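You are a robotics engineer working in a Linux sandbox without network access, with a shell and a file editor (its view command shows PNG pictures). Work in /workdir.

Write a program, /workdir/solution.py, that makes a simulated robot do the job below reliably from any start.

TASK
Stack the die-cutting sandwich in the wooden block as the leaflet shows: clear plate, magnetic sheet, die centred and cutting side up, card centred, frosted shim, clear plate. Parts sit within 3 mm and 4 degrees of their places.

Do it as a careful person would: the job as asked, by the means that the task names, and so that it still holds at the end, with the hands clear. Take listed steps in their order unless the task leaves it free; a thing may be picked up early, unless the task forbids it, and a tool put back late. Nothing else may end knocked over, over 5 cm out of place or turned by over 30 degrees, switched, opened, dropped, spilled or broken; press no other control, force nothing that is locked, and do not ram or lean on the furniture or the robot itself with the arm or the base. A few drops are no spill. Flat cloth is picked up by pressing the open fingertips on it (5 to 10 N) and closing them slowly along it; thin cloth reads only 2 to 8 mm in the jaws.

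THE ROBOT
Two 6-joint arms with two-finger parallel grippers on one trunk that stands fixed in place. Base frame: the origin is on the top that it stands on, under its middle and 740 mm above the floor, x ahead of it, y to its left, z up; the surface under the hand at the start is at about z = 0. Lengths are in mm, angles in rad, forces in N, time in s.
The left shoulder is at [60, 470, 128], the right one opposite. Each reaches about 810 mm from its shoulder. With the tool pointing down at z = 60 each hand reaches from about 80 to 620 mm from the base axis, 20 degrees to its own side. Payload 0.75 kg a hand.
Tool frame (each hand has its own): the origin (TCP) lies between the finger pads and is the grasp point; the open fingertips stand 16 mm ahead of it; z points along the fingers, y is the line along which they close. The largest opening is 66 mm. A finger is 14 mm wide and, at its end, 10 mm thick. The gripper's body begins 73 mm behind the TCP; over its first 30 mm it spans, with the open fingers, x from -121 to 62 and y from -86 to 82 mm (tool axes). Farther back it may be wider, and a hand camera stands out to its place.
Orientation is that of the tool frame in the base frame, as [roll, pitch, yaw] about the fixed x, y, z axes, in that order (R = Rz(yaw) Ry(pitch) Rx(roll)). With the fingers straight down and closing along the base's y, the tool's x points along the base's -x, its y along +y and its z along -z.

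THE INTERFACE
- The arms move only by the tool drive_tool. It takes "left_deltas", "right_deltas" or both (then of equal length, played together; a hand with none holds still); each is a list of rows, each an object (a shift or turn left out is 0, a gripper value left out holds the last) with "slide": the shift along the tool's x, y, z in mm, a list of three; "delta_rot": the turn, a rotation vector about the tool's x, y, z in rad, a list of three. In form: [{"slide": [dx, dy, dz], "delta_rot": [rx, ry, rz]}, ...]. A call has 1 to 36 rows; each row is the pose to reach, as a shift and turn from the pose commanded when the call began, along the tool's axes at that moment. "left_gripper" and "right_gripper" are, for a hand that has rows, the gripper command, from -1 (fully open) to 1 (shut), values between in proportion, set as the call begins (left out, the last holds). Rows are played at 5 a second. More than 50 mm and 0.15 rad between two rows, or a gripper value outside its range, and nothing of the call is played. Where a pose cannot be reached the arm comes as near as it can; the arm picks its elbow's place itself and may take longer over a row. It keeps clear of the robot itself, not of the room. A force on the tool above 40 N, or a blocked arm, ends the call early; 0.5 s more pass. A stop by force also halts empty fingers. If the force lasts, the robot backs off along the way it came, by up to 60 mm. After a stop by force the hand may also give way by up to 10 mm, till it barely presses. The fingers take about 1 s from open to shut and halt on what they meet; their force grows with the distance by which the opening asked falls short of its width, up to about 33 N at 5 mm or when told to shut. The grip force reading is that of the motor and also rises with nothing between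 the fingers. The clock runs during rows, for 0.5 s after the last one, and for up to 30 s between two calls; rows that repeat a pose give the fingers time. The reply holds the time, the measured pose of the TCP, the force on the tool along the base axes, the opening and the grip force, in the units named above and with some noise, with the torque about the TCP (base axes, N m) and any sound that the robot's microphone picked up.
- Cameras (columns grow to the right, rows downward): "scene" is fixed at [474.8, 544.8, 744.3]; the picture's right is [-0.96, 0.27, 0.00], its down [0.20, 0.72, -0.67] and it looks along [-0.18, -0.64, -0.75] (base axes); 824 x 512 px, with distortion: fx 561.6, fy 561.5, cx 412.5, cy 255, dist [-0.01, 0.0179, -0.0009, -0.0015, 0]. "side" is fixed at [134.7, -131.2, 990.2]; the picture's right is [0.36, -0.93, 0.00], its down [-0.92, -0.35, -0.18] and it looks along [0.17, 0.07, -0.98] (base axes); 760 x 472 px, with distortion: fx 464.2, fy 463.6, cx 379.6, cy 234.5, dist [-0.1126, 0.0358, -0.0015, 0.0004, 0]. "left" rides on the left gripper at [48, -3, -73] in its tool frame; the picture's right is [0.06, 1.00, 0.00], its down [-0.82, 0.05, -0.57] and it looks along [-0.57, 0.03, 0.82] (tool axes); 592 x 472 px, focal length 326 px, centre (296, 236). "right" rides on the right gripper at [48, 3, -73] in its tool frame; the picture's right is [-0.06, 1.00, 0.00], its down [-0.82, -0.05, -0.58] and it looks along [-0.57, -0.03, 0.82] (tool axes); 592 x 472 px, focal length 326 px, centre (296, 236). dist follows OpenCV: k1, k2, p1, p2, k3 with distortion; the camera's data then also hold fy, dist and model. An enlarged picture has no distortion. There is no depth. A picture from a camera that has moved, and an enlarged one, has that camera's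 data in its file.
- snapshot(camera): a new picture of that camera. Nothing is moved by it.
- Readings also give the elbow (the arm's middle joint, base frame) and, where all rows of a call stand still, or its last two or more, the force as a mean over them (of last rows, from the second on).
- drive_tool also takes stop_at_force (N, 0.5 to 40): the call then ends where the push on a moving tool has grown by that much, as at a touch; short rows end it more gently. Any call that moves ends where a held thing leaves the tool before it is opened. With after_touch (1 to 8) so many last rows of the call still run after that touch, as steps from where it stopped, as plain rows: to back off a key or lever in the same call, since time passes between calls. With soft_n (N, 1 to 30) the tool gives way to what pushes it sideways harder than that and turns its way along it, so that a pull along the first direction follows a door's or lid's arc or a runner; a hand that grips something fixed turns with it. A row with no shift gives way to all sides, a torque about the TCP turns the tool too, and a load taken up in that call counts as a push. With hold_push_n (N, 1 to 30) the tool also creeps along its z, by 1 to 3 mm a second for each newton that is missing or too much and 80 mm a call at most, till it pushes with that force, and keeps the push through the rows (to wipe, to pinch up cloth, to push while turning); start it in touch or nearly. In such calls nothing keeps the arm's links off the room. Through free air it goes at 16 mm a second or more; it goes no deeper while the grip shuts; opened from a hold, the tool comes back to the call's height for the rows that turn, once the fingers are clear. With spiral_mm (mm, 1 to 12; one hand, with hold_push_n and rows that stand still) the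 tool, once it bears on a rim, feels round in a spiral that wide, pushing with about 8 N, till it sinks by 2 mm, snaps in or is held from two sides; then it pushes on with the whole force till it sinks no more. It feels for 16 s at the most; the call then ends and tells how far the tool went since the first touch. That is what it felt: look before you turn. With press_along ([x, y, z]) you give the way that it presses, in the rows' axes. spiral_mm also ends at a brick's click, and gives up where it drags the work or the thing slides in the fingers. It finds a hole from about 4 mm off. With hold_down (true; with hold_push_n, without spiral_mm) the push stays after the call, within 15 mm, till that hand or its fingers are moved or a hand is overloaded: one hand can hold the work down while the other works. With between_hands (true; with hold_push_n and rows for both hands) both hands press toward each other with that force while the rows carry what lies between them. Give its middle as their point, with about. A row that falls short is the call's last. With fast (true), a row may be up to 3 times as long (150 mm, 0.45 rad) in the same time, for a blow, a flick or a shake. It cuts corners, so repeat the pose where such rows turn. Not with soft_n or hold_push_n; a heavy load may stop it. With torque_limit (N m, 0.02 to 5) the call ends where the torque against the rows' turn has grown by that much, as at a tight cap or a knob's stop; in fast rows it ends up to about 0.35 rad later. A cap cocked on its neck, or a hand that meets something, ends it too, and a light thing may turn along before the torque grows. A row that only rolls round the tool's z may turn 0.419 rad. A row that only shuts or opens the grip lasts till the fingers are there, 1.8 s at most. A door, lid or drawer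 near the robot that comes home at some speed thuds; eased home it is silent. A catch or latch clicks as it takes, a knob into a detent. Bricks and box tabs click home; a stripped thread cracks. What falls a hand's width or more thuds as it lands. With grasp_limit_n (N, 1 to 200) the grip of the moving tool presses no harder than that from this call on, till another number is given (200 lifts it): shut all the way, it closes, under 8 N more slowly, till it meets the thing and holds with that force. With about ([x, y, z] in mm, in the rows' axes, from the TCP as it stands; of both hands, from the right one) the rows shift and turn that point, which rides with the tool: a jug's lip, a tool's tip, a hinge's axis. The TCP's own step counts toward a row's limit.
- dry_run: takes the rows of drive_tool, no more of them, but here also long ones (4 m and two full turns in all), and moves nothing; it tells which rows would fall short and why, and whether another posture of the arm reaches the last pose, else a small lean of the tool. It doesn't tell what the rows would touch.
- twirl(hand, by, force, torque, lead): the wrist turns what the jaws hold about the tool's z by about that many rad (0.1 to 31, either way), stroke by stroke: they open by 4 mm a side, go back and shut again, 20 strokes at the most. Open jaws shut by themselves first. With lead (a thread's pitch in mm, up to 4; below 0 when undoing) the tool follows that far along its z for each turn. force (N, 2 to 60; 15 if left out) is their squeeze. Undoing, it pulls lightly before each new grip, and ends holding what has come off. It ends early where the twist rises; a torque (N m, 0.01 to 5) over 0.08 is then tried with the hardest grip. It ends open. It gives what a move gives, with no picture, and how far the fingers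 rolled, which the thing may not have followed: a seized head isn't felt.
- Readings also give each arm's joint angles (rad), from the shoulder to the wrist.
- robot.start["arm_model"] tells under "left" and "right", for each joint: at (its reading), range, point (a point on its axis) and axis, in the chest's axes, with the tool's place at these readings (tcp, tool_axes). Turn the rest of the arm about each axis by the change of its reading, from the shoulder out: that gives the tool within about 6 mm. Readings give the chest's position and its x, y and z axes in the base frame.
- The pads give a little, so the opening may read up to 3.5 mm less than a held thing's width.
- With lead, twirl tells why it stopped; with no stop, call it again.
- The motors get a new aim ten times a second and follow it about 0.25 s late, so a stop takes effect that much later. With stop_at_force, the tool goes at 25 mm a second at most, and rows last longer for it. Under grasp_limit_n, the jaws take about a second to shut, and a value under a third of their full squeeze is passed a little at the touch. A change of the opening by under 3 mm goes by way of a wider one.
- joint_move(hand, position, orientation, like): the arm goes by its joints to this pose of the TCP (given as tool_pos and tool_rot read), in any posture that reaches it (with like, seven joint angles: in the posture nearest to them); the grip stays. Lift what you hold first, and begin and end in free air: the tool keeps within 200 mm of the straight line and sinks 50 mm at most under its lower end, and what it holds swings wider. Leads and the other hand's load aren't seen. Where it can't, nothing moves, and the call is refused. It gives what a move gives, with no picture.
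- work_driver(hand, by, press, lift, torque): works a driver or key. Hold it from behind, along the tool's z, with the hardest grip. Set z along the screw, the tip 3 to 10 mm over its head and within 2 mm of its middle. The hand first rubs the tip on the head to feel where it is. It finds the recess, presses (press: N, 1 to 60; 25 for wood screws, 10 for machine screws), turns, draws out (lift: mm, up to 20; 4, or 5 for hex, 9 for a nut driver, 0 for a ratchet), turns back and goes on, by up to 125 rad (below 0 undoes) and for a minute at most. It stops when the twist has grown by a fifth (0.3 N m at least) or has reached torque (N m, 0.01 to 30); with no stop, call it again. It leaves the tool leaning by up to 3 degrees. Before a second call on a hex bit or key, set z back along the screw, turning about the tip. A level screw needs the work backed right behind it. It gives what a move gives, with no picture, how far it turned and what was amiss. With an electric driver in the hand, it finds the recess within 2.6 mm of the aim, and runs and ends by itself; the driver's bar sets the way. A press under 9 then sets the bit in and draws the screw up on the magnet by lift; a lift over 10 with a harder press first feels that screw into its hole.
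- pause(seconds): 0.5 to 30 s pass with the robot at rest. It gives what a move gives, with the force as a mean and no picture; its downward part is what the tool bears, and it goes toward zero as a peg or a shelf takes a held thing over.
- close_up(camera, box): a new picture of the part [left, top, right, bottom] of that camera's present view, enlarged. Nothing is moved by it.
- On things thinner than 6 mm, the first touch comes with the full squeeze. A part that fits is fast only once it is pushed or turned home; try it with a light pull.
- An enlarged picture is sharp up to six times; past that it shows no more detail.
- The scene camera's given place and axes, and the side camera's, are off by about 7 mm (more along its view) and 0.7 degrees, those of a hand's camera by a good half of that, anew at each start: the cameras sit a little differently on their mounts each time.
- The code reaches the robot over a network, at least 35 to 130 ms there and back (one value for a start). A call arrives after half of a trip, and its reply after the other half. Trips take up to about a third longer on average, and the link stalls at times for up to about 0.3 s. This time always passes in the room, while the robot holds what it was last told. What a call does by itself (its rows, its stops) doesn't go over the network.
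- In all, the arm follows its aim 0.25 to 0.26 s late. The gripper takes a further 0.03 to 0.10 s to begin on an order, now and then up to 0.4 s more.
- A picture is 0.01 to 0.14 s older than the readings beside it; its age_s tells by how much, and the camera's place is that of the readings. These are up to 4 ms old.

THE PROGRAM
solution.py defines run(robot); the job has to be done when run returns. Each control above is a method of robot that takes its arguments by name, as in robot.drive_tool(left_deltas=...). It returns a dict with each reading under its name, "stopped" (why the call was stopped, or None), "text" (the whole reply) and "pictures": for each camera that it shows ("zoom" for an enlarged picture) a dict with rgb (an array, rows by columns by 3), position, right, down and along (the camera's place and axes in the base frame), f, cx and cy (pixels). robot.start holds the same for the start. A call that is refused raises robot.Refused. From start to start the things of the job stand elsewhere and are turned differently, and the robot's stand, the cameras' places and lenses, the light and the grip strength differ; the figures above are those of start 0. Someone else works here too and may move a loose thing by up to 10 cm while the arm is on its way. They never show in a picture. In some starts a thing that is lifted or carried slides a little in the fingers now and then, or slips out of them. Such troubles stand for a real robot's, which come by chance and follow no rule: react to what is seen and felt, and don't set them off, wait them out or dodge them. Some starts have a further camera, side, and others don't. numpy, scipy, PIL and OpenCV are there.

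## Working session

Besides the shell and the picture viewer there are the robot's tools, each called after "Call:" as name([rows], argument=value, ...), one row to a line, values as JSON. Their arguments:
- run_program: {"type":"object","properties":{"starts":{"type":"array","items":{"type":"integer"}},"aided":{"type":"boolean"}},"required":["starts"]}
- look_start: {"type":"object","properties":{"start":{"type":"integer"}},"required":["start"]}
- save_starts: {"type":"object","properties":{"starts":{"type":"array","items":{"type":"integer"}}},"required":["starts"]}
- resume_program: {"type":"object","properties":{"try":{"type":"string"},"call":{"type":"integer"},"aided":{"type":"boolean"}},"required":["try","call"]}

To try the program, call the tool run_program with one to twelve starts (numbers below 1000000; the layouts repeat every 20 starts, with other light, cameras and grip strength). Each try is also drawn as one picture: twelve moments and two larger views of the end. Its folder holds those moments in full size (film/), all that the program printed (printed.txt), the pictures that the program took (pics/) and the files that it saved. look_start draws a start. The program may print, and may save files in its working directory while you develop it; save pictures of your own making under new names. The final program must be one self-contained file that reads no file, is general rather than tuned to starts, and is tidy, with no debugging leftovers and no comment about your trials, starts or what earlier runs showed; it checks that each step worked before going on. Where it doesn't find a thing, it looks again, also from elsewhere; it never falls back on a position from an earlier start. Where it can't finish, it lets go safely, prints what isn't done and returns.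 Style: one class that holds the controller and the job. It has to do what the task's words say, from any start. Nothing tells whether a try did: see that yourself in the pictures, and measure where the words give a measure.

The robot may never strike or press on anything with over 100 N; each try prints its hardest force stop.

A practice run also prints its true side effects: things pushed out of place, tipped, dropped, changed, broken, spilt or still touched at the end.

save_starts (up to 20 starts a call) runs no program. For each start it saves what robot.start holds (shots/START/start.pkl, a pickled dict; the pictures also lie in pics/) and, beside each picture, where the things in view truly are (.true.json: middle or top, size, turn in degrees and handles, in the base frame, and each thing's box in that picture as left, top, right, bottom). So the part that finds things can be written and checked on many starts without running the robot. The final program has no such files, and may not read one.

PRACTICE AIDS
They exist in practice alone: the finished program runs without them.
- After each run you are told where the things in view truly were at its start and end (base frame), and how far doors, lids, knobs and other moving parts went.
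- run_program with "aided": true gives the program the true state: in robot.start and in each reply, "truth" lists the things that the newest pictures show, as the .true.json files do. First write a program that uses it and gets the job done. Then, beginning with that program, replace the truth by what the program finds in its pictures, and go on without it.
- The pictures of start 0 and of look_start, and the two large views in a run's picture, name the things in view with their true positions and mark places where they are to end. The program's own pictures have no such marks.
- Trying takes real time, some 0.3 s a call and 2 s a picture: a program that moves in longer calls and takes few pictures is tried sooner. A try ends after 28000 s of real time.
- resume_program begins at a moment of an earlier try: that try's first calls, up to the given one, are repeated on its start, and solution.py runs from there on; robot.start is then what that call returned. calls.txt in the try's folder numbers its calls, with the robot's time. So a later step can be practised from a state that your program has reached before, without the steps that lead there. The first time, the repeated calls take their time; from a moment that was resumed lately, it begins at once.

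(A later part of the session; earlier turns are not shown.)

```bash
cd /workdir && ls && cat geo.py && cat build.sh resume.sh
```

```text
an1.py
an10.py
an11.py
an12.py
an13.py
an14.py
an15.py
an16.py
an17.py
an18.py
an19.py
an2.py
an20.py
an3.py
an4.py
an5.py
an6.py
an7.py
an8.py
an9.py
build.sh
core.py
dev.py
e1.py
e2.py
exp2.py
exp3.py
exp4.py
exp_common.py
geo.py
grid.py
harness.py
job.py
lib.py
mont.py
pics
resume.sh
runs
shots
solution.py
start0
stop_die.py
t1.py
t2.py
t3.py
t4.py
t5.py
t6.py
t7.py
t8.py
t9.py
tmp
vis.py
import itertools

import cv2
import numpy as np
from scipy.spatial.transform import Rotation

HANDS = ("left", "right")
JOINTS = [0, 1, 3, 4, 5, 6]
DOWN = np.diag([-1.0, 1.0, -1.0])
TIP_IN_TOOL = (3.0, 0.0, 16.0)
FULL_GAP = 66.0
FINGER_OUTLINE = np.array([[10.9, 15.0, -30], [4.9, 1.9, 0], [4.9, -0.15, 0], [-4.9, -0.15, 0], [-23.1, 5.0, -50]])


def turn(w):
    return Rotation.from_rotvec(w).as_matrix()


def frame(R=np.eye(3), p=(0, 0, 0)):
    T = np.eye(4)
    T[:3, :3], T[:3, 3] = R, p
    return T


def shift(x=0.0, y=0.0, z=0.0):
    return frame(p=(x, y, z))


def level(x, y, z, yaw):
    return frame(turn([0, 0, yaw]), (x, y, z))


def inverse(T):
    return frame(T[:3, :3].T, -T[:3, :3].T @ T[:3, 3])


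def carry(T, points):
    return np.asarray(points) @ T[:3, :3].T + T[:3, 3]


def yaw_of(T):
    return np.arctan2(T[1, 0], T[0, 0])


def wrap(angle, period=2 * np.pi):
    return (angle + period / 2) % period - period / 2


def unit(v):
    return v / np.maximum(np.linalg.norm(v, axis=-1, keepdims=True), 1e-9)


def twist(A, B):
    """Shift and turn, along the common axes, that lead from pose A to pose B."""
    return np.r_[B[:3, 3] - A[:3, 3], Rotation.from_matrix(B[:3, :3] @ A[:3, :3].T).as_rotvec()]


def nudged(T, step):
    return frame(turn(step[3:]) @ T[:3, :3], T[:3, 3] + step[:3])


def camera_frame(pic):
    u, _, vt = np.linalg.svd(np.c_[pic["right"], pic["down"], pic["along"]])
    return frame(u @ vt, pic["position"])


def pixels(pic, points):
    """Picture places of points given in the camera's frame."""
    return points[..., :2] / np.maximum(points[..., 2:], 1.0) * pic["f"] + (pic["cx"], pic["cy"])


def sample(image, uv):
    uv = (uv - 0.5).astype(np.float32)
    return cv2.remap(image, uv[..., 0], uv[..., 1], cv2.INTER_LINEAR, borderMode=cv2.BORDER_REPLICATE)


def mat_mask(rgb):
    r, g, b = cv2.split(cv2.GaussianBlur(rgb.astype(np.float32), (0, 0), 1.0) + 4)
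    return (g > 1.12 * r) & (g > 1.08 * b) & (g > 25) & (g - b > 0.3 * (g - r))


def grid_marks(pic, sigma=1.3):
    """Points on the mat's printed lines: their rays, the normals of their lines' planes of sight, their contrast."""
    mat = cv2.morphologyEx(mat_mask(pic["rgb"]).astype(np.uint8), cv2.MORPH_CLOSE, np.ones((3, 3)))
    mat = cv2.erode(mat, np.ones((7, 7)), borderValue=0) > 0
    grey = np.log(pic["rgb"].astype(np.float32) @ np.float32([0.4, 0.4, 0.2]) + 10)
    x = np.arange(-6.0, 7.0)
    g0 = np.exp(-x * x / 2 / sigma ** 2)
    g0 /= g0.sum()
    g1, g2 = x * g0 / sigma ** 2, (x * x - x * x @ g0) * g0 / sigma ** 4
    gx, gy, xx, yy, xy = (cv2.sepFilter2D(grey, -1, a, b) for a, b in ((g1, g0), (g0, g1), (g2, g0), (g0, g2), (g1, g1)))
    spread = np.hypot((xx - yy) / 2, xy)
    across, along = spread - (xx + yy) / 2, -spread - (xx + yy) / 2
    weight = np.maximum(across, 0) ** 2
    angle = 0.5 * np.arctan2(*(cv2.GaussianBlur(weight * m, (0, 0), 1.5) for m in (-2 * xy, yy - xx)))
    nx, ny = np.cos(angle), np.sin(angle)
    crest = (gx * nx + gy * ny) / np.maximum(across, 1e-6)
    on = mat & (across > 0.003) & (np.abs(along) < 0.4 * across) & (np.abs(crest) < 0.6)
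    v, u = np.nonzero(on)
    nx, ny, crest = nx[on], ny[on], crest[on]
    rays = np.c_[(u + 0.5 + crest * nx - pic["cx"]) / pic["f"], (v + 0.5 + crest * ny - pic["cy"]) / pic["f"], np.ones(len(u))]
    return rays, unit(np.cross(rays, np.c_[-ny, nx, np.zeros(len(u))])), across[on]


def camera_on_grid(pic, guess):
    """The camera's pose over the mat's 10 mm grid (every fifth line bold) that is nearest to the guess, or None."""
    rays, planes, contrast = grid_marks(pic)
    if len(rays) < 400:
        return None
    trust = np.minimum(contrast / np.percentile(contrast, 80), 1.0)
    R = guess[:3, :3]
    for scale in (0.15, 0.1, 0.06, 0.04, 0.03, 0.03, 0.02, 0.02):
        normals = planes @ R.T
        axis = np.argmax(np.abs(normals[:, :2]), axis=1)
        runs = np.eye(3)[1 - axis]
        miss, J = (normals * runs).sum(1), np.cross(normals, runs)
        w = trust / (1 + (miss / scale) ** 2) ** 2
        R = turn(-np.linalg.solve(J.T @ (J * w[:, None]) + 1e-3 * np.eye(3), J.T @ (w * miss))) @ R
    keep = (np.abs(miss) < 0.1) & (unit(rays @ R.T)[:, 2] < -0.3)
    rays, axis, trust, contrast = rays[keep], axis[keep], trust[keep], contrast[keep]
    if np.bincount(axis, minlength=2).min() < 80:
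        return None
    each = np.arange(len(axis))
    d = unit(rays @ R.T)
    slope, w = -d[each, axis] / d[:, 2], trust * d[:, 2] ** 4
    heights = guess[2, 3] + np.arange(-22, 22, 0.25)
    waves = np.array([np.exp(0.2j * np.pi * np.outer(heights, slope[axis == i])) @ w[axis == i] for i in (0, 1)])
    best = np.argmax(np.abs(waves).sum(0))
    p = np.r_[-np.angle(waves[:, best]) * 5 / np.pi, heights[best]]
    for scale in (4, 3, 2, 1.5, 1, 1, 0.7, 0.7):
        d = rays @ R.T
        reach = -p[2] / d[:, 2]
        place = p[axis] + d[each, axis] * reach
        pull = np.eye(3)[axis] - np.outer(d[each, axis] / d[:, 2], (0, 0, 1))
        mm_per_px = np.linalg.norm((pull @ R)[:, :2], axis=1) * reach / pic["f"]
        miss = wrap(place, 10) / mm_per_px
        J = np.c_[pull, np.cross(d * reach[:, None], pull)] / mm_per_px[:, None]
        w = trust / (1 + (miss / scale) ** 2) ** 2
        step = -np.linalg.solve(J.T @ (J * w[:, None]) + np.diag([1e-3] * 3 + [10.0] * 3), J.T @ (w * miss))
        p, R = p + step[:3], turn(step[3:]) @ R
    fits = np.abs(miss) < 0.8
    if fits.mean() < 0.6:
        return None
    line, ink = np.round(place / 10).astype(int), np.log(contrast * mm_per_px)
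    for i in (0, 1):
        own = fits & (axis == i)
        ids, counts = np.unique(line[own], return_counts=True)
        ids, counts = ids[counts >= 8], counts[counts >= 8]
        if len(ids) < 4:
            return None
        bold = np.array([np.median(ink[own & (line == k)]) for k in ids])
        bold -= [np.median(bold[np.abs(ids - k) <= 3]) for k in ids]
        votes = np.bincount(ids % 5, bold * np.sqrt(5 * counts / counts.sum()), minlength=5)
        clear = votes.max() - np.sort(votes)[-2] > 0.5
        p[i] = guess[i, 3] + wrap(p[i] - 10 * np.argmax(votes) - guess[i, 3], 50 if clear else 10)
    return frame(R, p)


def grid_yaw(pic, guess):
    """The turn, within 45 degrees, of the mat's lines about the vertical of the guess's frame, or None."""
    _, planes, contrast = grid_marks(pic)
    if len(planes) < 400:
        return None
    n = planes @ guess[:3, :3].T
    return np.angle(np.minimum(contrast, np.percentile(contrast, 80)) @ (n[:, 0] + 1j * n[:, 1]) ** 4) / 4


def finger_edges(gap):
    """Points on both fingers' outlines in the tip frame, with the outline's direction there."""
    points, runs = [], []
    for side in (-1, 1):
        corners = (FINGER_OUTLINE + (0, gap / 2, 0)) * (1, side, 1)
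        for i, count in ((0, 16), (2, 8), (3, 16)):
            points.append(corners[i] + np.outer(np.linspace(0.12, 0.88, count), corners[i + 1] - corners[i]))
            runs.append(np.tile(-side * unit(corners[i + 1] - corners[i]), (count, 1)))
    return np.vstack(points), np.vstack(runs)


def camera_on_hand(pic, nominal, gap):
    """The camera's pose in the tip frame, from where it sees the fingers, or None."""
    points, runs = finger_edges(gap)
    green = pic["rgb"][..., 1].astype(np.float32)

    def outline(step):
        T = inverse(nudged(nominal, step))
        uv = pixels(pic, carry(T, points))
        t = unit(pixels(pic, carry(T, points + 0.1 * runs)) - uv)
        return uv, np.c_[t[:, 1], -t[:, 0]]

    def slopes(step):
        return np.array([outline(step + 1e-4 * e)[0] - outline(step)[0] for e in np.eye(6)]) / 1e-4

    step = np.zeros(6)
    uv, normal = outline(step)
    tries = np.mgrid[-11:12, -11:12, -11:12].reshape(3, -1).T * 1.2
    moved = uv + np.einsum("ki,inj->knj", tries, slopes(step)[:3])
    soft = cv2.GaussianBlur(np.log(green + 10), (0, 0), 2)
    score = np.clip(sample(soft, moved + 4 * normal) - sample(soft, moved - 4 * normal), -0.5, 0.6).mean(1)
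    step[:3] = tries[np.argmax(score - 2e-4 * (tries ** 2).sum(1))]
    sharp = cv2.GaussianBlur(green, (0, 0), 0.7)
    prior = np.diag(np.array([4, 4, 4, 0.005, 0.005, 0.005]) ** -2.0)
    for span in (12, 6, 3, 2, 2):
        uv, normal = outline(step)
        offsets = np.arange(-span - 1, span + 1.01, 0.125)
        profile = sample(sharp, uv[:, None] + normal[:, None] * offsets[:, None])
        rise = profile[:, 16:] - profile[:, :-16]
        miss = offsets[8:-8][rise.argmax(1)]
        J = (slopes(step) * normal).sum(2).T
        change = np.zeros(6)
        for _ in range(4):
            w = (rise.max(1) > 8) / (1 + ((miss - J @ change) / (0.4 * span)) ** 2) / 0.16
            change = np.linalg.solve(J.T @ (J * w[:, None]) + prior, J.T @ (w * miss) - prior @ step)
        step += change
    fits = (rise.max(1) > 8) & (np.abs(miss) < 0.8)
    return nudged(nominal, step) if fits.mean() > 0.8 else None
#!/bin/bash
cd /workdir; cat geo.py vis.py job.py ${1-harness.py} > solution.py; python -c "import ast;ast.parse(open('solution.py').read())"; wc -l solution.py
#!/bin/bash
# usage: resume.sh run call expfile
cd /workdir; cat geo.py vis.py job.py harness.py $3 > solution.py
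python - <<P >> solution.py
import pickle
S=pickle.load(open('runs/$1/states.pkl','rb')); print('\nRESUME =',pickle.dumps(S[$2]))
P
```

```bash
cd /workdir && cat vis.py
```

```text
SIZE = {"plate": (152, 56, 3), "magnet": (152, 56, 1), "die": (42, 42, 2), "card": (76, 52, 1), "shim": (152, 56, 1),
        "block": (190, 84, 43)}
BLOCK_BOXES = [((-95, -42, 0), (95, 42, 16)), ((-76, -21, 16), (76, 21, 26)),
               ((76.8, -37.8, 16), (90.8, 37.8, 43)), ((61, 28.8, 16), (76.8, 37.8, 43))]
BLOCK_EDGES = [((63, 37.8, 43), (89, 37.8, 43)), ((90.8, 1, 43), (90.8, 36, 43)), ((63, 31.8, 43), (78, 31.8, 43)),
               ((79.8, 1, 43), (79.8, 30, 43)), ((61, 33, 43), (61, 37, 43)), ((2, 41.65, 15.65), (90, 41.65, 15.65)),
               ((94.65, 1, 15.65), (94.65, 38, 15.65)), ((61, 37.8, 20), (61, 37.8, 41)), ((90.8, 37.8, 20), (90.8, 37.8, 41))]
MIRRORS = np.array([(1, 1, 1), (-1, 1, 1), (1, -1, 1), (-1, -1, 1)])


def boxes(kind, pose, margin=0.0):
    """The solid parts of a thing, each as the pose of its middle and its half size."""
    if kind == "block":
        corners = {tuple(np.sort(np.array(box) * m, axis=0).ravel()) for box in BLOCK_BOXES for m in MIRRORS}
        corners = [np.reshape(c, (2, 3)) for c in corners]
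    else:
        corners = [np.array([(-0.5, -0.5, 0), (0.5, 0.5, 1)]) * SIZE[kind]]
    return [(pose @ shift(*c.mean(0)), (c[1] - c[0]) / 2 + margin) for c in corners]


def outline(kind, eye):
    """Points on the edges of a thing as seen from eye (its own frame), with the edges' directions."""
    length, width, height = SIZE[kind]
    if kind == "die":
        a = np.linspace(0, 2 * np.pi, 100, endpoint=False)
        return np.c_[20.7 * np.cos(a), 20.7 * np.sin(a), np.full(100, 1.0)], np.c_[-np.sin(a), np.cos(a), 0 * a]
    u, v = length / 2, width / 2
    lines = [((1, v, height), (u - 6, v, height), 3.0), ((u, v - 6, height), (u, 0.75, height), 1.5)]
    if kind == "block":
        lines = [(a, b, 4.0 if b[0] - a[0] > 50 else 2.0) for a, b in BLOCK_EDGES]
    points, runs = [], []
    for (a, b, pitch), m in itertools.product(lines, MIRRORS):
        way = np.subtract(b, a)
        points.append(np.linspace(a, b, int(np.linalg.norm(way) / pitch) + 1) * m)
        runs.append(np.tile(-unit(way) * m * m.prod(), (len(points[-1]), 1)))
    points, runs = np.vstack(points), np.vstack(runs)
    if kind != "block":
        points[(np.cross(runs, (0, 0, 1)) * (eye - points)).sum(1) > 0, 2] = 0
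    return points, runs


def in_sight(pic, points, solids=()):
    """Which points lie in the picture, hidden neither by the solids nor by the fingers."""
    seen = carry(inverse(pic["pose"]), points)
    uv = pixels(pic, seen)
    clear = (seen[:, 2] > 20) & (uv > 3).all(1) & (uv < np.subtract(pic["rgb"].shape[1::-1], 3)).all(1)
    for pose, half in solids:
        eye, ends = carry(inverse(pose), pic["pose"][:3, 3]), carry(inverse(pose), points)
        way = ends - eye + 1e-9
        a, b = (-half - eye) / way, (half - eye) / way
        clear &= np.minimum(a, b).max(1) >= np.minimum(np.maximum(a, b).min(1), 1)
    for side in (-1, 1) if "mount" in pic else ():
        rim = carry(inverse(pic["mount"]), (FINGER_OUTLINE + (0, pic["gap"] / 2, 0)) * (1, side, 1))
        walls = side * unit(np.cross(rim[[0, 2, 3]], rim[[1, 3, 4]]))
        clear &= (unit(seen) @ walls.T).max(1) > 0.015
    return clear


def tones(pic):
    """Lightness, redness and blueness of each pixel, as logarithms relative to the mat's colour."""
    if "tones" not in pic:
        whole = pic.get("whole", pic["rgb"])
        mat = mat_mask(whole)
        usual = np.median(whole[mat], axis=0) if mat.sum() > 500 else np.array([60, 125, 85])
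        r, g, b = cv2.split(np.log((cv2.GaussianBlur(pic["rgb"].astype(np.float32), (0, 0), 0.8) + 3) / np.float32(usual + 3)))
        pic["tones"] = cv2.merge([g, r - g, b - g])
    return pic["tones"]


def likeness(kind, tone):
    """How much, from 0 to 1, these tones look like a thing of this kind."""
    light, red, blue = np.moveaxis(tone, -1, 0)

    def ramp(value, none, full):
        return np.clip((value - none) / (full - none), 0, 1)

    if kind == "block":
        return ramp(red - blue, 0.25, 0.8) * ramp(red, 0.2, 0.45)
    if kind == "card":
        return ramp(blue - 0.5 * red, 0.08, 0.2) * ramp(red, 0.45, 0.25) * ramp(light, -0.7, -0.3)
    if kind == "magnet":
        return ramp(red, 0.15, 0.4) * ramp(light, -0.2, -0.55) * ramp(blue, -0.05, 0.1)
    if kind == "plate":
        return ramp(red + blue, -0.1, 0.4)
    return ramp(red, 0.15, 0.35) * ramp(blue, -0.02, 0.1) * ramp(light, *((-0.3, 0.1) if kind == "shim" else (-0.8, -0.4)))


def edge_strength(pic, kind, uv, normal, offsets):
    """How much of an edge of this kind of thing lies at each offset (pixels, outward) from each place."""
    def across(image, gap):
        places = [uv[:, None] + normal[:, None] * (offsets + side * gap)[:, None] for side in (-1, 1)]
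        along = np.c_[-normal[:, 1], normal[:, 0]][:, None]
        return [sum(sample(image, p + k * along) for k in (-1.5, 0, 1.5)) / 3 for p in places]

    if "soft" not in pic:
        pic["soft"] = cv2.GaussianBlur(pic["rgb"].astype(np.float32), (0, 0), 0.8)
    inner, outer = across(tones(pic), 2.5)
    if kind == "plate":
        wood = np.clip((outer[..., 1] - 0.25) / 0.2, 0, 1)
        inner, outer = across(tones(pic), 1.2)
        step = inner - outer
        return np.maximum((1 - wood) * (step[..., 1] + step[..., 2]) + wood * (step[..., 2] - step[..., 1]), 0) / 0.08
    belongs = 1.0 if kind == "block" else 0.15 + 0.85 * likeness(kind, inner)
    shade = (np.exp(inner[..., 0]) + np.exp(outer[..., 0])) ** 0.5
    inner, outer = across(pic["soft"], 1.0)
    return belongs * np.linalg.norm(inner - outer, axis=-1) / 22


def fit(pics, kind, pose, reach, solids=(), seek=True):
    """The pose, within reach (shift and turn along the thing's own axes), at which its edges meet the pictures' best,
    and the share of the edges in sight that do so."""
    reach = np.array(reach, float)
    free = np.nonzero(reach)[0]
    rng = np.random.default_rng(0)

    def placed(step):
        return pose @ nudged(np.eye(4), step)

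    def observe(step, span, pitch):
        rows, T = [], placed(step)
        for pic in pics:
            view = inverse(pic["pose"]) @ T
            points, runs = outline(kind, inverse(view)[:3, 3])
            keep = in_sight(pic, carry(T, points), list(solids) + (boxes(kind, T, -0.3) if kind == "block" else []))
            points, runs = points[keep], runs[keep]
            uv = pixels(pic, carry(view, points))
            t = unit(pixels(pic, carry(view, points + 0.1 * runs)) - uv)
            normal = np.c_[-t[:, 1], t[:, 0]]
            J = np.array([((pixels(pic, carry(inverse(pic["pose"]) @ placed(step + 1e-4 * e), points)) - uv) * normal).sum(1) / 1e-4
                          for e in np.eye(6)[free]]).T
            if keep.any():
                rows.append((edge_strength(pic, kind, uv, normal, np.arange(-span, span + 0.01, pitch)), J, np.abs(runs[:, 1]) > 0.7))
        return [np.concatenate(column) for column in zip(*rows)] if sum(len(row[1]) for row in rows) >= 20 else None

    step = np.zeros(6)
    for share in (1.0, 0.25) if seek else ():
        seen = observe(step, 90, 1.0)
        if seen is None:
            return pose, 0.0
        strength, J, _ = seen
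        strength = np.tanh(strength / 1.5)
        tries = rng.uniform(-1, 1, (12000, len(free))) * reach[free] * share
        for blur, scatter in ((2.0, 0.1), (1.2, 0.04), (0.6, 0.015), (0.3, 0.0)):
            table = cv2.GaussianBlur(strength, (0, 1), blur)
            at = np.clip(np.rint(tries @ J.T).astype(int) + 90, 0, 180)
            score = table[np.arange(len(J)), at].mean(1) - 0.02 * (((tries + step[free]) / reach[free]) ** 2).mean(1)
            best = tries[np.argsort(-score)[:150]]
            tries = np.vstack([best, np.repeat(best, 20, 0) + rng.normal(0, scatter, (3000, len(free))) * reach[free] * share])
        step[free] += best[0]
    rough = 3.0 if kind == "die" else 1.0
    prior = np.diag(reach[free] ** -2.0)
    for span in np.array((3.0, 2.5, 2.0, 2.0)) * rough:
        seen = observe(step, span, 0.125)
        if seen is None:
            return pose, 0.0
        strength, J, is_end = seen
        miss, peak = strength.argmax(1) * 0.125 - span, np.tanh(strength.max(1) / 1.5)
        peak[np.abs(miss) > span - 0.1] = 0
        change = np.zeros(len(free))
        for _ in range(5):
            w = peak ** 2 / (1 + ((miss - J @ change) / (0.3 * span)) ** 2) ** 2
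            change = np.linalg.solve(J.T @ (J * w[:, None]) + prior, J.T @ (w * miss) - prior @ step[free])
        step[free] += change
    met = (peak > 0.3) & (np.abs(miss - J @ change) < 1.2 * rough)
    return placed(step), min(met[group].sum() / max(group.sum(), 12) for group in (is_end, ~is_end))


def flattened(pic, middle, radius, z, solids=(), pitch=2.0):
    """The picture's tones laid on a level square, which of them are in sight, and their places."""
    axis = np.arange(-radius, radius + 0.1, pitch)
    places = np.dstack([*np.meshgrid(middle[0] + axis, middle[1] + axis), np.full((len(axis),) * 2, z)])
    seen = in_sight(pic, places.reshape(-1, 3), solids).reshape(places.shape[:2])
    return sample(tones(pic), pixels(pic, carry(inverse(pic["pose"]), places))), seen, places


def mat_pose(pic, middle):
    """The middle and turn of the mat, or None."""
    tone, seen, places = flattened(pic, middle, 560, 0.0)
    green = seen & (np.abs(tone[..., 1]) < 0.25) & (np.abs(tone[..., 2]) < 0.18) & (np.abs(tone[..., 0]) < 0.9)
    count, labels, stats, _ = cv2.connectedComponentsWithStats(cv2.morphologyEx(green.astype(np.uint8), cv2.MORPH_OPEN, np.ones((3, 3))))
    if count < 2 or stats[1:, -1].max() < 10000:
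        return None
    centre, _, angle = cv2.minAreaRect(places[labels == 1 + np.argmax(stats[1:, -1]), :2].astype(np.float32))
    return level(*centre, 0, wrap(np.radians(angle), np.pi / 2))


def search(pic, kind, middle, radius, z, solids=()):
    """The likeliest level poses of a thing within radius of a place, each with its score."""
    height = SIZE[kind][2]
    tone, seen, places = flattened(pic, middle, radius + SIZE[kind][0] / 2 + 10, z + height / 2, solids)
    like = likeness(kind, tone)
    if kind == "plate":
        seen &= cv2.erode(((np.abs(tone[..., 1]) < 0.42) & (np.abs(tone[..., 2]) < 0.22)).astype(np.uint8), np.ones((3, 3))) > 0
        like = 3 * (like - 0.2)
    like, seen = (like * seen).astype(np.float32), seen.astype(np.float32)
    sight = np.r_[middle[:2], z] - pic["pose"][:3, 3]
    cube = np.array(list(itertools.product((-1, 1), repeat=3)))
    yaws, scores = np.arange(0, np.pi, np.pi / 30)[:1 if kind == "die" else None], []
    half_span = int(0.3 * SIZE[kind][0] + (26 if kind == "block" else 10))
    for yaw in yaws:
        shape = np.zeros((2 * half_span + 1,) * 2, np.uint8)
        for pose, half in boxes(kind, level(0, 0, -height / 2, yaw)):
            corners = carry(pose, outline(kind, sight)[0] - (0, 0, 1) if kind == "die" else cube * half)
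            corners = (corners - np.outer(corners[:, 2] / sight[2], sight))[:, :2] / 2 + half_span
            cv2.fillConvexPoly(shape, cv2.convexHull(np.int32(corners * 16)), 1, shift=4)
        ring = np.float32(cv2.dilate(shape, np.ones((9, 9))) - shape)
        inside = np.float32(shape - cv2.erode(shape, np.ones((9, 9))) if kind in ("block", "plate") else shape)
        within, around, known = (cv2.filter2D(image, -1, k / k.sum(), borderType=cv2.BORDER_CONSTANT)
                                 for image, k in ((like, inside), (like, ring), (seen, ring)))
        scores.append(within - np.maximum(around, 0) / np.maximum(known, 0.5))
    best, turned = np.max(scores, 0), yaws[np.argmax(scores, 0)]
    best[np.linalg.norm(places[..., :2] - middle[:2], axis=-1) > radius] = -1
    found = []
    for _ in range(4):
        at = np.unravel_index(np.argmax(best), best.shape)
        found.append((best[at], level(*places[at][:2], z, turned[at])))
        best[np.linalg.norm(places - places[at], axis=-1) < 50] = -1
    return found


def die_turned(pic, pose):
    """The die's pose, turned by at most 30 degrees so that an arm of the snowflake lies along its y."""
    a = np.linspace(0, 2 * np.pi, 180, endpoint=False)
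    rings = np.array([np.c_[r * np.cos(a), r * np.sin(a), np.full(180, 1.0)] for r in np.arange(4.5, 8.6, 0.5)])
    tone = sample(tones(pic), pixels(pic, carry(inverse(pic["pose"]) @ pose, rings)))
    face = np.median(tone.reshape(-1, 3), axis=0)
    holes = np.minimum(np.linalg.norm((tone - face) * (0.5, 1, 1), axis=-1), 0.5).mean(0)
    return pose @ level(0, 0, 0, np.angle(-holes @ np.exp(6j * a)) / 6)
```

```bash
cd /workdir && cat job.py
```

```text
STACK = ("lower plate", "magnet", "die", "card", "shim", "upper plate")
SEAT = dict(zip(STACK, (26, 29, 30, 32, 33, 34)))
FINGER_FLOOR = dict(zip(STACK, (16, 29, 30, 30, 30, 34)))
GRIP_DEPTH = dict(zip(STACK, (3.0, 1.8, 0.8, 1.5, 1.8, 0.0)))
SQUEEZE = dict(zip(STACK, (10, 10, 8, 5, 8, 10)))
RISER = 8.0
CARRY_HEIGHT = 58.0
WRIST_TO_TIP = 216.0
HALF_TURN = level(0, 0, 0, np.pi)


def kind_of(name):
    return name.split()[-1]


def grip_on(along, lean, depth):
    """The tip frame in a part's frame, with the fingers' lowest corner so deep under its underside."""
    return frame(turn([0, -lean, 0]) @ DOWN, (along, 0, 4.9 * np.sin(lean) - depth))


class Sandwich:
    def __init__(self, robot):
        self.robot = robot
        self.state = robot.start
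        self.model = robot.start["arm_model"]
        self.chest = np.array(robot.start["chest position"], float)
        self.base = shift(z=-9.0)
        self.aim = {h: self.read(h) for h in HANDS}
        self.error = {h: np.zeros(6) for h in HANDS}
        self.nominal = {h: inverse(self.read(h)) @ camera_frame(robot.start["pictures"][h]) for h in HANDS}
        self.mount = {}
        self.edge = {}
        self.poses = {}
        self.parked = set()
        self.anchored = False

    def note(self, *words):
        pass

    # The arms

    def read(self, hand):
        R = Rotation.from_euler("xyz", self.state[hand + "_tool_rot"]).as_matrix()
        return frame(R, self.state[hand + "_tool_pos"]) @ shift(*TIP_IN_TOOL)

    def tip(self, hand):
        return nudged(self.base @ self.read(hand), self.error[hand])

    def to_base(self, hand, goal):
        return inverse(self.base) @ nudged(goal, -self.error[hand])

    def gap(self, hand):
        return self.state[hand + "_finger_gap"]

    def shoulder(self, hand):
        return self.chest + self.model[hand]["point"][1]

    def stretch(self, hand, goal):
        """Distance from the shoulder to the wrist with the tip at the goal."""
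        return np.linalg.norm(carry(inverse(self.base) @ goal, (0, 0, -WRIST_TO_TIP)) - self.shoulder(hand))

    def facing(self, hand, pose):
        """The same pose of a symmetric thing, with its x pointing away from the shoulder."""
        return pose if (pose[:3, 3] - carry(self.base, self.shoulder(hand)))[:2] @ pose[:2, 0] > 0 else pose @ HALF_TURN

    def jacobian(self, hand):
        model, angles = self.model[hand], self.state[hand + "_joint angles"]
        T, tip, columns = frame(p=self.chest), self.read(hand)[:3, 3], []
        for i in JOINTS:
            axis, point = unit(np.array(model["axis"][i])), np.array(model["point"][i])
            now = T[:3, :3] @ axis
            columns.append(np.r_[np.cross(now, tip - carry(T, point)), now])
            R = turn(axis * (angles[i] - model["at"][i]))
            T = T @ frame(R, point - R @ point)
        return np.array(columns).T

    def lag(self, hand):
        """How far each joint's command is ahead of the joint."""
        return np.linalg.solve(self.jacobian(hand), twist(self.read(hand), self.aim[hand]))

    def friction(self, hand):
        """The middle and half width of the band of lags in which each joint sticks."""
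        out = np.linalg.norm((self.read(hand)[:3, 3] - self.shoulder(hand))[:2])
        return np.array([0, -0.048 * out, -5, 0, -3, 0]) / 1000, np.array([5.5, 4 + 0.024 * out, 9.5, 4, 3, 5.5]) / 1000

    def drive(self, hand, aims, **options):
        """Play poses of the tip frame (base frame) as rows."""
        tool = shift(*TIP_IN_TOOL)
        steps = [tool @ inverse(self.aim[hand]) @ aim @ inverse(tool) for aim in aims]
        rows = [{"slide": T[:3, 3].tolist(), "delta_rot": Rotation.from_matrix(T[:3, :3]).as_rotvec().tolist()} for T in steps]
        self.state = self.robot.drive_tool(**{hand + "_deltas": rows}, **options)
        self.aim[hand] = self.read(hand) if self.state["stopped"] else aims[-1]
        self.parked.discard(hand)
        if self.state["stopped"]:
            raise RuntimeError(f"the {hand} arm was stopped: {self.state['stopped']}")

    def travel(self, hand, goal, stride=40.0, **options):
        """Go straight to the goal through free air, to within about a centimetre."""
        start, goal = self.aim[hand], self.to_base(hand, goal)
        bearings = [np.arctan2(*(T[:3, 3] - self.shoulder(hand))[1::-1]) for T in (start, goal)]
        wrists = [wrap(yaw_of(T) - np.pi - bearing) for T, bearing in zip((start, goal), bearings)]
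        swing = wrap(bearings[1] - bearings[0]) + wrists[1] - wrists[0]
        out = np.linalg.norm((goal[:3, 3] - self.shoulder(hand))[:2])
        way = twist(start, frame(turn([0, 0, -swing]) @ goal[:3, :3], goal[:3, 3] + (0, 0, 5e-5 * out ** 2)))
        count = int(min(35, 2 + 1.5 * max(np.linalg.norm(way[:3]) / stride, (abs(swing) + np.linalg.norm(way[3:])) / 0.14)))
        eased = [t * t * (3 - 2 * t) for t in np.arange(1, count + 1) / count]
        self.drive(hand, [nudged(nudged(start, way * t), np.r_[0, 0, 0, 0, 0, swing * t]) for t in eased], **options)

    def align(self, hand, goal, within=1.0, tries=6):
        """Settle over a place with every joint's friction taken up the way that a descent from there will move it."""
        J, (middle, band) = self.jacobian(hand), self.friction(hand)
        sense = np.sign(np.linalg.solve(J, np.r_[0, 0, -1, 0, 0, 0] + 2e-5 * J @ (1, 0, 0, 1, 0, 1)))
        sense[:3] = 1
        lag = middle + sense * band
        for k in range(tries):
            J = self.jacobian(hand)
            aim = nudged(self.to_base(hand, goal), J @ lag)
            self.drive(hand, [nudged(aim, -J @ (sense * band * back)) for back in (2.8, 2.8, 2.8, 1.4, 0.7, 0.3, 0, 0)])
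            off = twist(self.tip(hand), goal)
            lag = lag + (0.7 if k else 1.0) * np.linalg.solve(J, off)
            self.note("align", k, off[:3], np.degrees(off[3:]), self.lag(hand) * 1000)
            if np.max(np.abs(off) / (1.5, 1.5, 3, 0.007, 0.007, 0.004)) < within * (1 + 0.15 * k):
                break
        self.edge[hand] = {1: self.lag(hand)[0], -1: self.lag(hand)[0] - 1.8 * band[0]}

    def glide(self, hand, goal, stop=0.0):
        """Descend toward the goal in steps that turn no loaded joint back, till it is stop below. False if held up."""
        owed = 0.0
        for _ in range(24):
            J, here = self.jacobian(hand), self.read(hand)[:3, 3]
            off = self.to_base(hand, goal)[:3, 3] - here
            left = -off[2] - stop
            self.note("glide", off, np.degrees(twist(self.tip(hand), goal)[3:]), self.lag(hand) * 1000)
            if left < 0.4:
                return True
            drop = min(left, np.clip(0.5 * left, 1.3, 5.0))
            side = unit(J[:3, 0])
            out = unit((here - self.shoulder(hand)) * (1, 1, 0))
            sinking, reaching = (np.linalg.solve(J, np.r_[way, 0, 0, 0]) for way in ((0, 0, -drop), out))
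            radial = np.clip(0.7 * off @ out, -max(-0.8 * sinking[1] / reaching[1], -0.08 * sinking[2] / reaching[2], 0) if reaching[1] < 0
                             else -max(0.8 * sinking[1] / reaching[1], 0.05 * drop), -0.8 * sinking[2] / reaching[2])
            sideways = off @ side
            slack = (self.edge[hand][1 if sideways > 0 else -1] - self.lag(hand)[0]) * np.linalg.norm(J[:3, 0])
            if abs(slack) < 1.5:
                sideways = 0.7 * sideways + (0.7 * slack if slack * sideways > 0 else 0)
            else:
                sideways = 0.5 * sideways + slack if abs(sideways) > 0.3 else 0.0
            step = (0, 0, -drop) + radial * out + sideways * side
            self.drive(hand, [shift(*step * t) @ self.aim[hand] for t in (0.5, 1)])
            owed = max(0.0, owed + drop - (here[2] - self.read(hand)[2, 3]))
            if owed > 4.5:
                return False
        return False

    def rise(self, hand, height):
        """Go straight up after a descent, with the joints' friction turned round first."""
        J, (_, band) = self.jacobian(hand), self.friction(hand)
        lifting = np.linalg.solve(J, np.r_[0, 0, 1, 0, 0, 0])
        slack = J @ (1.8 * band * (0, -1, -1, 0, np.sign(lifting[4]), 0))
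        self.drive(hand, [nudged(self.aim[hand], slack * min(1, 3 * t) + np.r_[0, 0, height * t * t, 0, 0, 0]) for t in np.arange(1, 7) / 6])

    def jaws(self, hand, gap, **options):
        return {hand + "_gripper": float(np.clip(1 - 2 * gap / FULL_GAP, -1, 1)), **options}

    def set_jaws(self, hand, gap, rows=5, **options):
        self.drive(hand, [shift(z=2.0) @ self.aim[hand]] * rows, **self.jaws(hand, gap, **options))
        self.note("jaws", self.tip(hand)[:3, 3])

    def park(self, hand):
        if hand not in self.parked:
            goal = self.base @ frame(DOWN, self.shoulder(hand) * (1, 1.04, 0) + (150, 0, 250))
            here = self.tip(hand)
            if here[2, 3] < 110:
                self.travel(hand, self.in_reach(hand, shift(z=120 - here[2, 3]) @ here))
            self.travel(hand, goal, **self.jaws(hand, FULL_GAP))
            self.parked.add(hand)

    def in_reach(self, hand, goal):
        inward = unit((carry(self.base, self.shoulder(hand)) - goal[:3, 3]) * (1, 1, 0))
        return shift(*inward * 1.1 * max(0.0, self.stretch(hand, goal) - 580)) @ goal

    # The cameras

    def look(self, hand, detail=None):
        """A picture by the hand's camera, and an enlarged one round a point. The mat's grid tells where the hand truly is."""
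        pic = self.robot.snapshot(camera=hand)["pictures"][hand]
        pics = [pic]
        guess = self.tip(hand) @ self.mount[hand]
        if detail is not None:
            size = np.array(pic["rgb"].shape[1::-1])
            corner = np.clip(pixels(pic, carry(inverse(guess), detail)) - size / 6, 0, size * 2 / 3)
            pics.append(self.robot.close_up(camera=hand, box=np.r_[corner, corner + size / 3].astype(int).tolist())["pictures"]["zoom"])
        camera = camera_on_grid(pic, guess)
        if camera is not None:
            self.error[hand] = twist(self.base @ self.read(hand), camera @ inverse(self.mount[hand]))
            if not self.anchored:
                self.base = shift(*self.error[hand][:2]) @ self.base
                self.error[hand][:2], self.anchored = 0, True
        for each in pics:
            each.update(pose=self.tip(hand) @ self.mount[hand] @ inverse(camera_frame(pic)) @ camera_frame(each), whole=pic["rgb"],
                        sure=camera is not None, gap=self.gap(hand), mount=self.mount[hand])
        return pics

    def calibrate(self, hand):
        """Find how the camera sits on the hand from where it sees the fingers."""
        pic = self.robot.start["pictures"][hand]
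        for gap in (56, 46, FULL_GAP, None):
            self.mount[hand] = camera_on_hand(pic, self.nominal[hand], self.gap(hand))
            if self.mount[hand] is not None:
                return
            if gap is None:
                raise RuntimeError(f"the {hand} camera doesn't show the fingers clearly")
            self.set_jaws(hand, gap)
            pic = self.robot.snapshot(camera=hand)["pictures"][hand]

    def overview(self):
        """The scene camera's picture with both arms out of the way."""
        for hand in HANDS:
            self.park(hand)
        height, width = self.robot.start["pictures"]["scene"]["rgb"].shape[:2]
        pic = self.robot.close_up(camera="scene", box=[0, 0, width, height])["pictures"]["zoom"]
        pic["pose"] = self.base @ camera_frame(pic)
        mat = mat_pose(pic, carry(self.base, (300, 0, 0)))
        if mat is None:
            raise RuntimeError("the mat isn't in sight")
        if not self.anchored:
            self.base = inverse(mat) @ self.base
        pic["pose"] = inverse(mat) @ pic["pose"]
        return pic

    def survey(self):
        pic = self.overview()
        for kind in SIZE:
            found = search(pic, kind, np.zeros(2), 330, 0 if kind == "block" else RISER)
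            self.note("survey", kind, [(round(score, 2), pose[:2, 3]) for score, pose in found[:3]])
            if kind == "plate":
                pair = sorted((pose for _, pose in found[:2]), key=lambda pose: pose[1, 3])
                self.poses.update({"lower plate": pair[0], "upper plate": pair[1]})
            else:
                self.poses[kind] = found[0][1]

    def solids(self, but, margin=1.0):
        return [box for name, pose in self.poses.items() if name != but and kind_of(name) != "plate"
                for box in boxes(kind_of(name), pose, margin)]

    def viewpoint(self, hand, name):
        """A place for the hand from which its camera has all of the thing in sight."""
        pose, length = self.facing(hand, self.poses[name]), SIZE[kind_of(name)][0]
        return self.in_reach(hand, level(*pose[:2, 3], 0, yaw_of(pose)) @ frame(DOWN, (35 - length / 2, 0, 100 if name == "block" else 70)))

    def locate(self, hand, name):
        kind = kind_of(name)
        for _ in range(3):
            self.travel(hand, self.viewpoint(hand, name), **self.jaws(hand, FULL_GAP))
            pics = self.look(hand)
            reach = (12, 12, 0, 0, 0, 0.1 * (kind != "die"))
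            pose, share = fit(pics, kind, self.poses[name], reach)
            if share < 0.5:
                pose = search(pics[0], kind, self.poses[name][:3, 3], 130, self.poses[name][2, 3])[0][1]
                pose, share = fit(pics, kind, pose, reach)
            moved = np.linalg.norm(pose[:2, 3] - self.poses[name][:2, 3])
            self.note("locate", name, pose[:3, 3], np.degrees(yaw_of(pose)), share, moved)
            if share >= 0.5:
                self.poses[name] = die_turned(pics[0], pose @ level(0, 0, 0, np.pi / 2 - yaw_of(pose))) if kind == "die" else pose
                if moved < 20:
                    return
        raise RuntimeError(f"the {name} isn't to be found")

    # The job

    def seat(self, hand, name):
        return self.facing(hand, self.poses["block"]) @ shift(z=SEAT[name])

    def plan(self, name):
        """The hand, the place along the part and the lean with which both the part and its seat are best reached."""
        options = []
        slack = {"die": 0, "card": 0.5}.get(name, 1)
        for hand, along, lean in itertools.product(HANDS, np.arange(0, -41, -10) * slack, np.radians(np.arange(0, 36, 5))):
            grip = grip_on(along, lean, 0)
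            stretches = np.array([self.stretch(hand, shift(z=20) @ pose @ grip)
                                  for pose in (self.facing(hand, self.poses[name]), self.seat(hand, name))])
            cost = (np.maximum(stretches - (545, 520), 0) ** 2).sum() / 400 + 3 * np.maximum(stretches - 585, 0).sum()
            options.append((cost + (lean / 0.17) ** 2 + (along / 25) ** 2, hand, along, lean, stretches))
        self.note("plan", name, min(options, key=lambda option: option[0]))
        return min(options, key=lambda option: option[0])[1:4]

    def pick(self, hand, name, along, lean):
        """Take the part by its long edges and give its pose in the tip frame."""
        kind, grip = kind_of(name), grip_on(along, lean, GRIP_DEPTH[name])
        length, width, thickness = SIZE[kind]
        pose = self.facing(hand, self.poses[name])
        self.travel(hand, shift(z=24) @ pose @ grip, **self.jaws(hand, width + 12))
        pics = self.look(hand)
        pose, share = fit(pics, kind, pose, (4, 4, 0, 0, 0, 0.02 * (kind != "die")))
        self.note("hover", name, pose[:3, 3], share)
        self.align(hand, shift(z=14) @ pose @ grip, within=1.5)
        self.look(hand)
        self.glide(hand, pose @ grip)
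        self.set_jaws(hand, 0, rows=8, grasp_limit_n=SQUEEZE[name])
        pics = self.look(hand, carry(pose, (length / 2 * (kind != "die"), 0, 0)))
        pose, share = fit(pics[:1], kind, pose, (4, 4, 0, 0, 0, 0.03 * (kind != "die")))
        pose, share = fit(pics, kind, pose, (1, 1, 0, 0, 0, 0.01 * (kind != "die")))
        if kind == "die":
            pose = die_turned(pics[0], pose)
        held = inverse(self.tip(hand)) @ pose
        self.note("shut", name, pose[:3, 3], share, self.gap(hand), twist(inverse(grip), held))
        self.rise(hand, 20)
        self.travel(hand, self.in_reach(hand, shift(z=CARRY_HEIGHT - pose[2, 3]) @ pose @ inverse(held)), stride=20)
        return held

    def place(self, hand, name, held):
        kind = kind_of(name)

        def goal(above=None):
            tip = self.seat(hand, name) @ inverse(held)
            lowest = carry(inverse(self.poses["block"]) @ tip, [(x, y, 0) for x in (-4.9, 4.9) for y in (-28, 28)])[:, 2].min()
            return shift(z=max(0.6, FINGER_FLOOR[name] + 0.6 - lowest) if above is None else above - SEAT[name]) @ tip

        def check(reach):
            block = self.facing(hand, self.poses["block"])
            pics = self.look(hand, carry(block, (75, 0, 40)))
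            self.poses[name] = self.tip(hand) @ held
            pose, share = fit(pics, "block", block, (reach, reach, 0, 0, 0, reach / 150), self.solids("block"))
            self.note("block", twist(block, pose), share)
            seen, share = fit(pics, kind, self.poses[name], (2, 1, 2, 0, 0.03, 0.01 * (kind != "die")))
            self.note("held", twist(self.poses[name], seen), share)

        self.travel(hand, self.in_reach(hand, goal(CARRY_HEIGHT)), stride=25)
        check(3)
        self.align(hand, goal(51))
        check(1.5)
        self.glide(hand, goal(), stop=5.0)
        check(1.5)
        self.glide(hand, goal(), stop=1.5)
        self.note("tip", self.tip(hand)[:3, 3])
        self.set_jaws(hand, SIZE[kind][1] + 10, rows=6)
        self.rise(hand, 20)
        self.poses[name] = self.seat(hand, name)
        self.look(hand, carry(self.poses[name], (75, 0, 5)))
        self.travel(hand, self.viewpoint(hand, "block"))
        self.look(hand)

    def run(self):
        for hand in HANDS:
            self.calibrate(hand)
        self.survey()
        last = None
        for name in STACK:
            hand, along, lean = self.plan(name)
            if hand != last:
                if last:
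                    self.park(last)
                self.locate(hand, "block")
                last = hand
            self.locate(hand, name)
            self.place(hand, name, self.pick(hand, name, along, lean))
        self.park(last)


def run(robot):
    Sandwich(robot).run()
```

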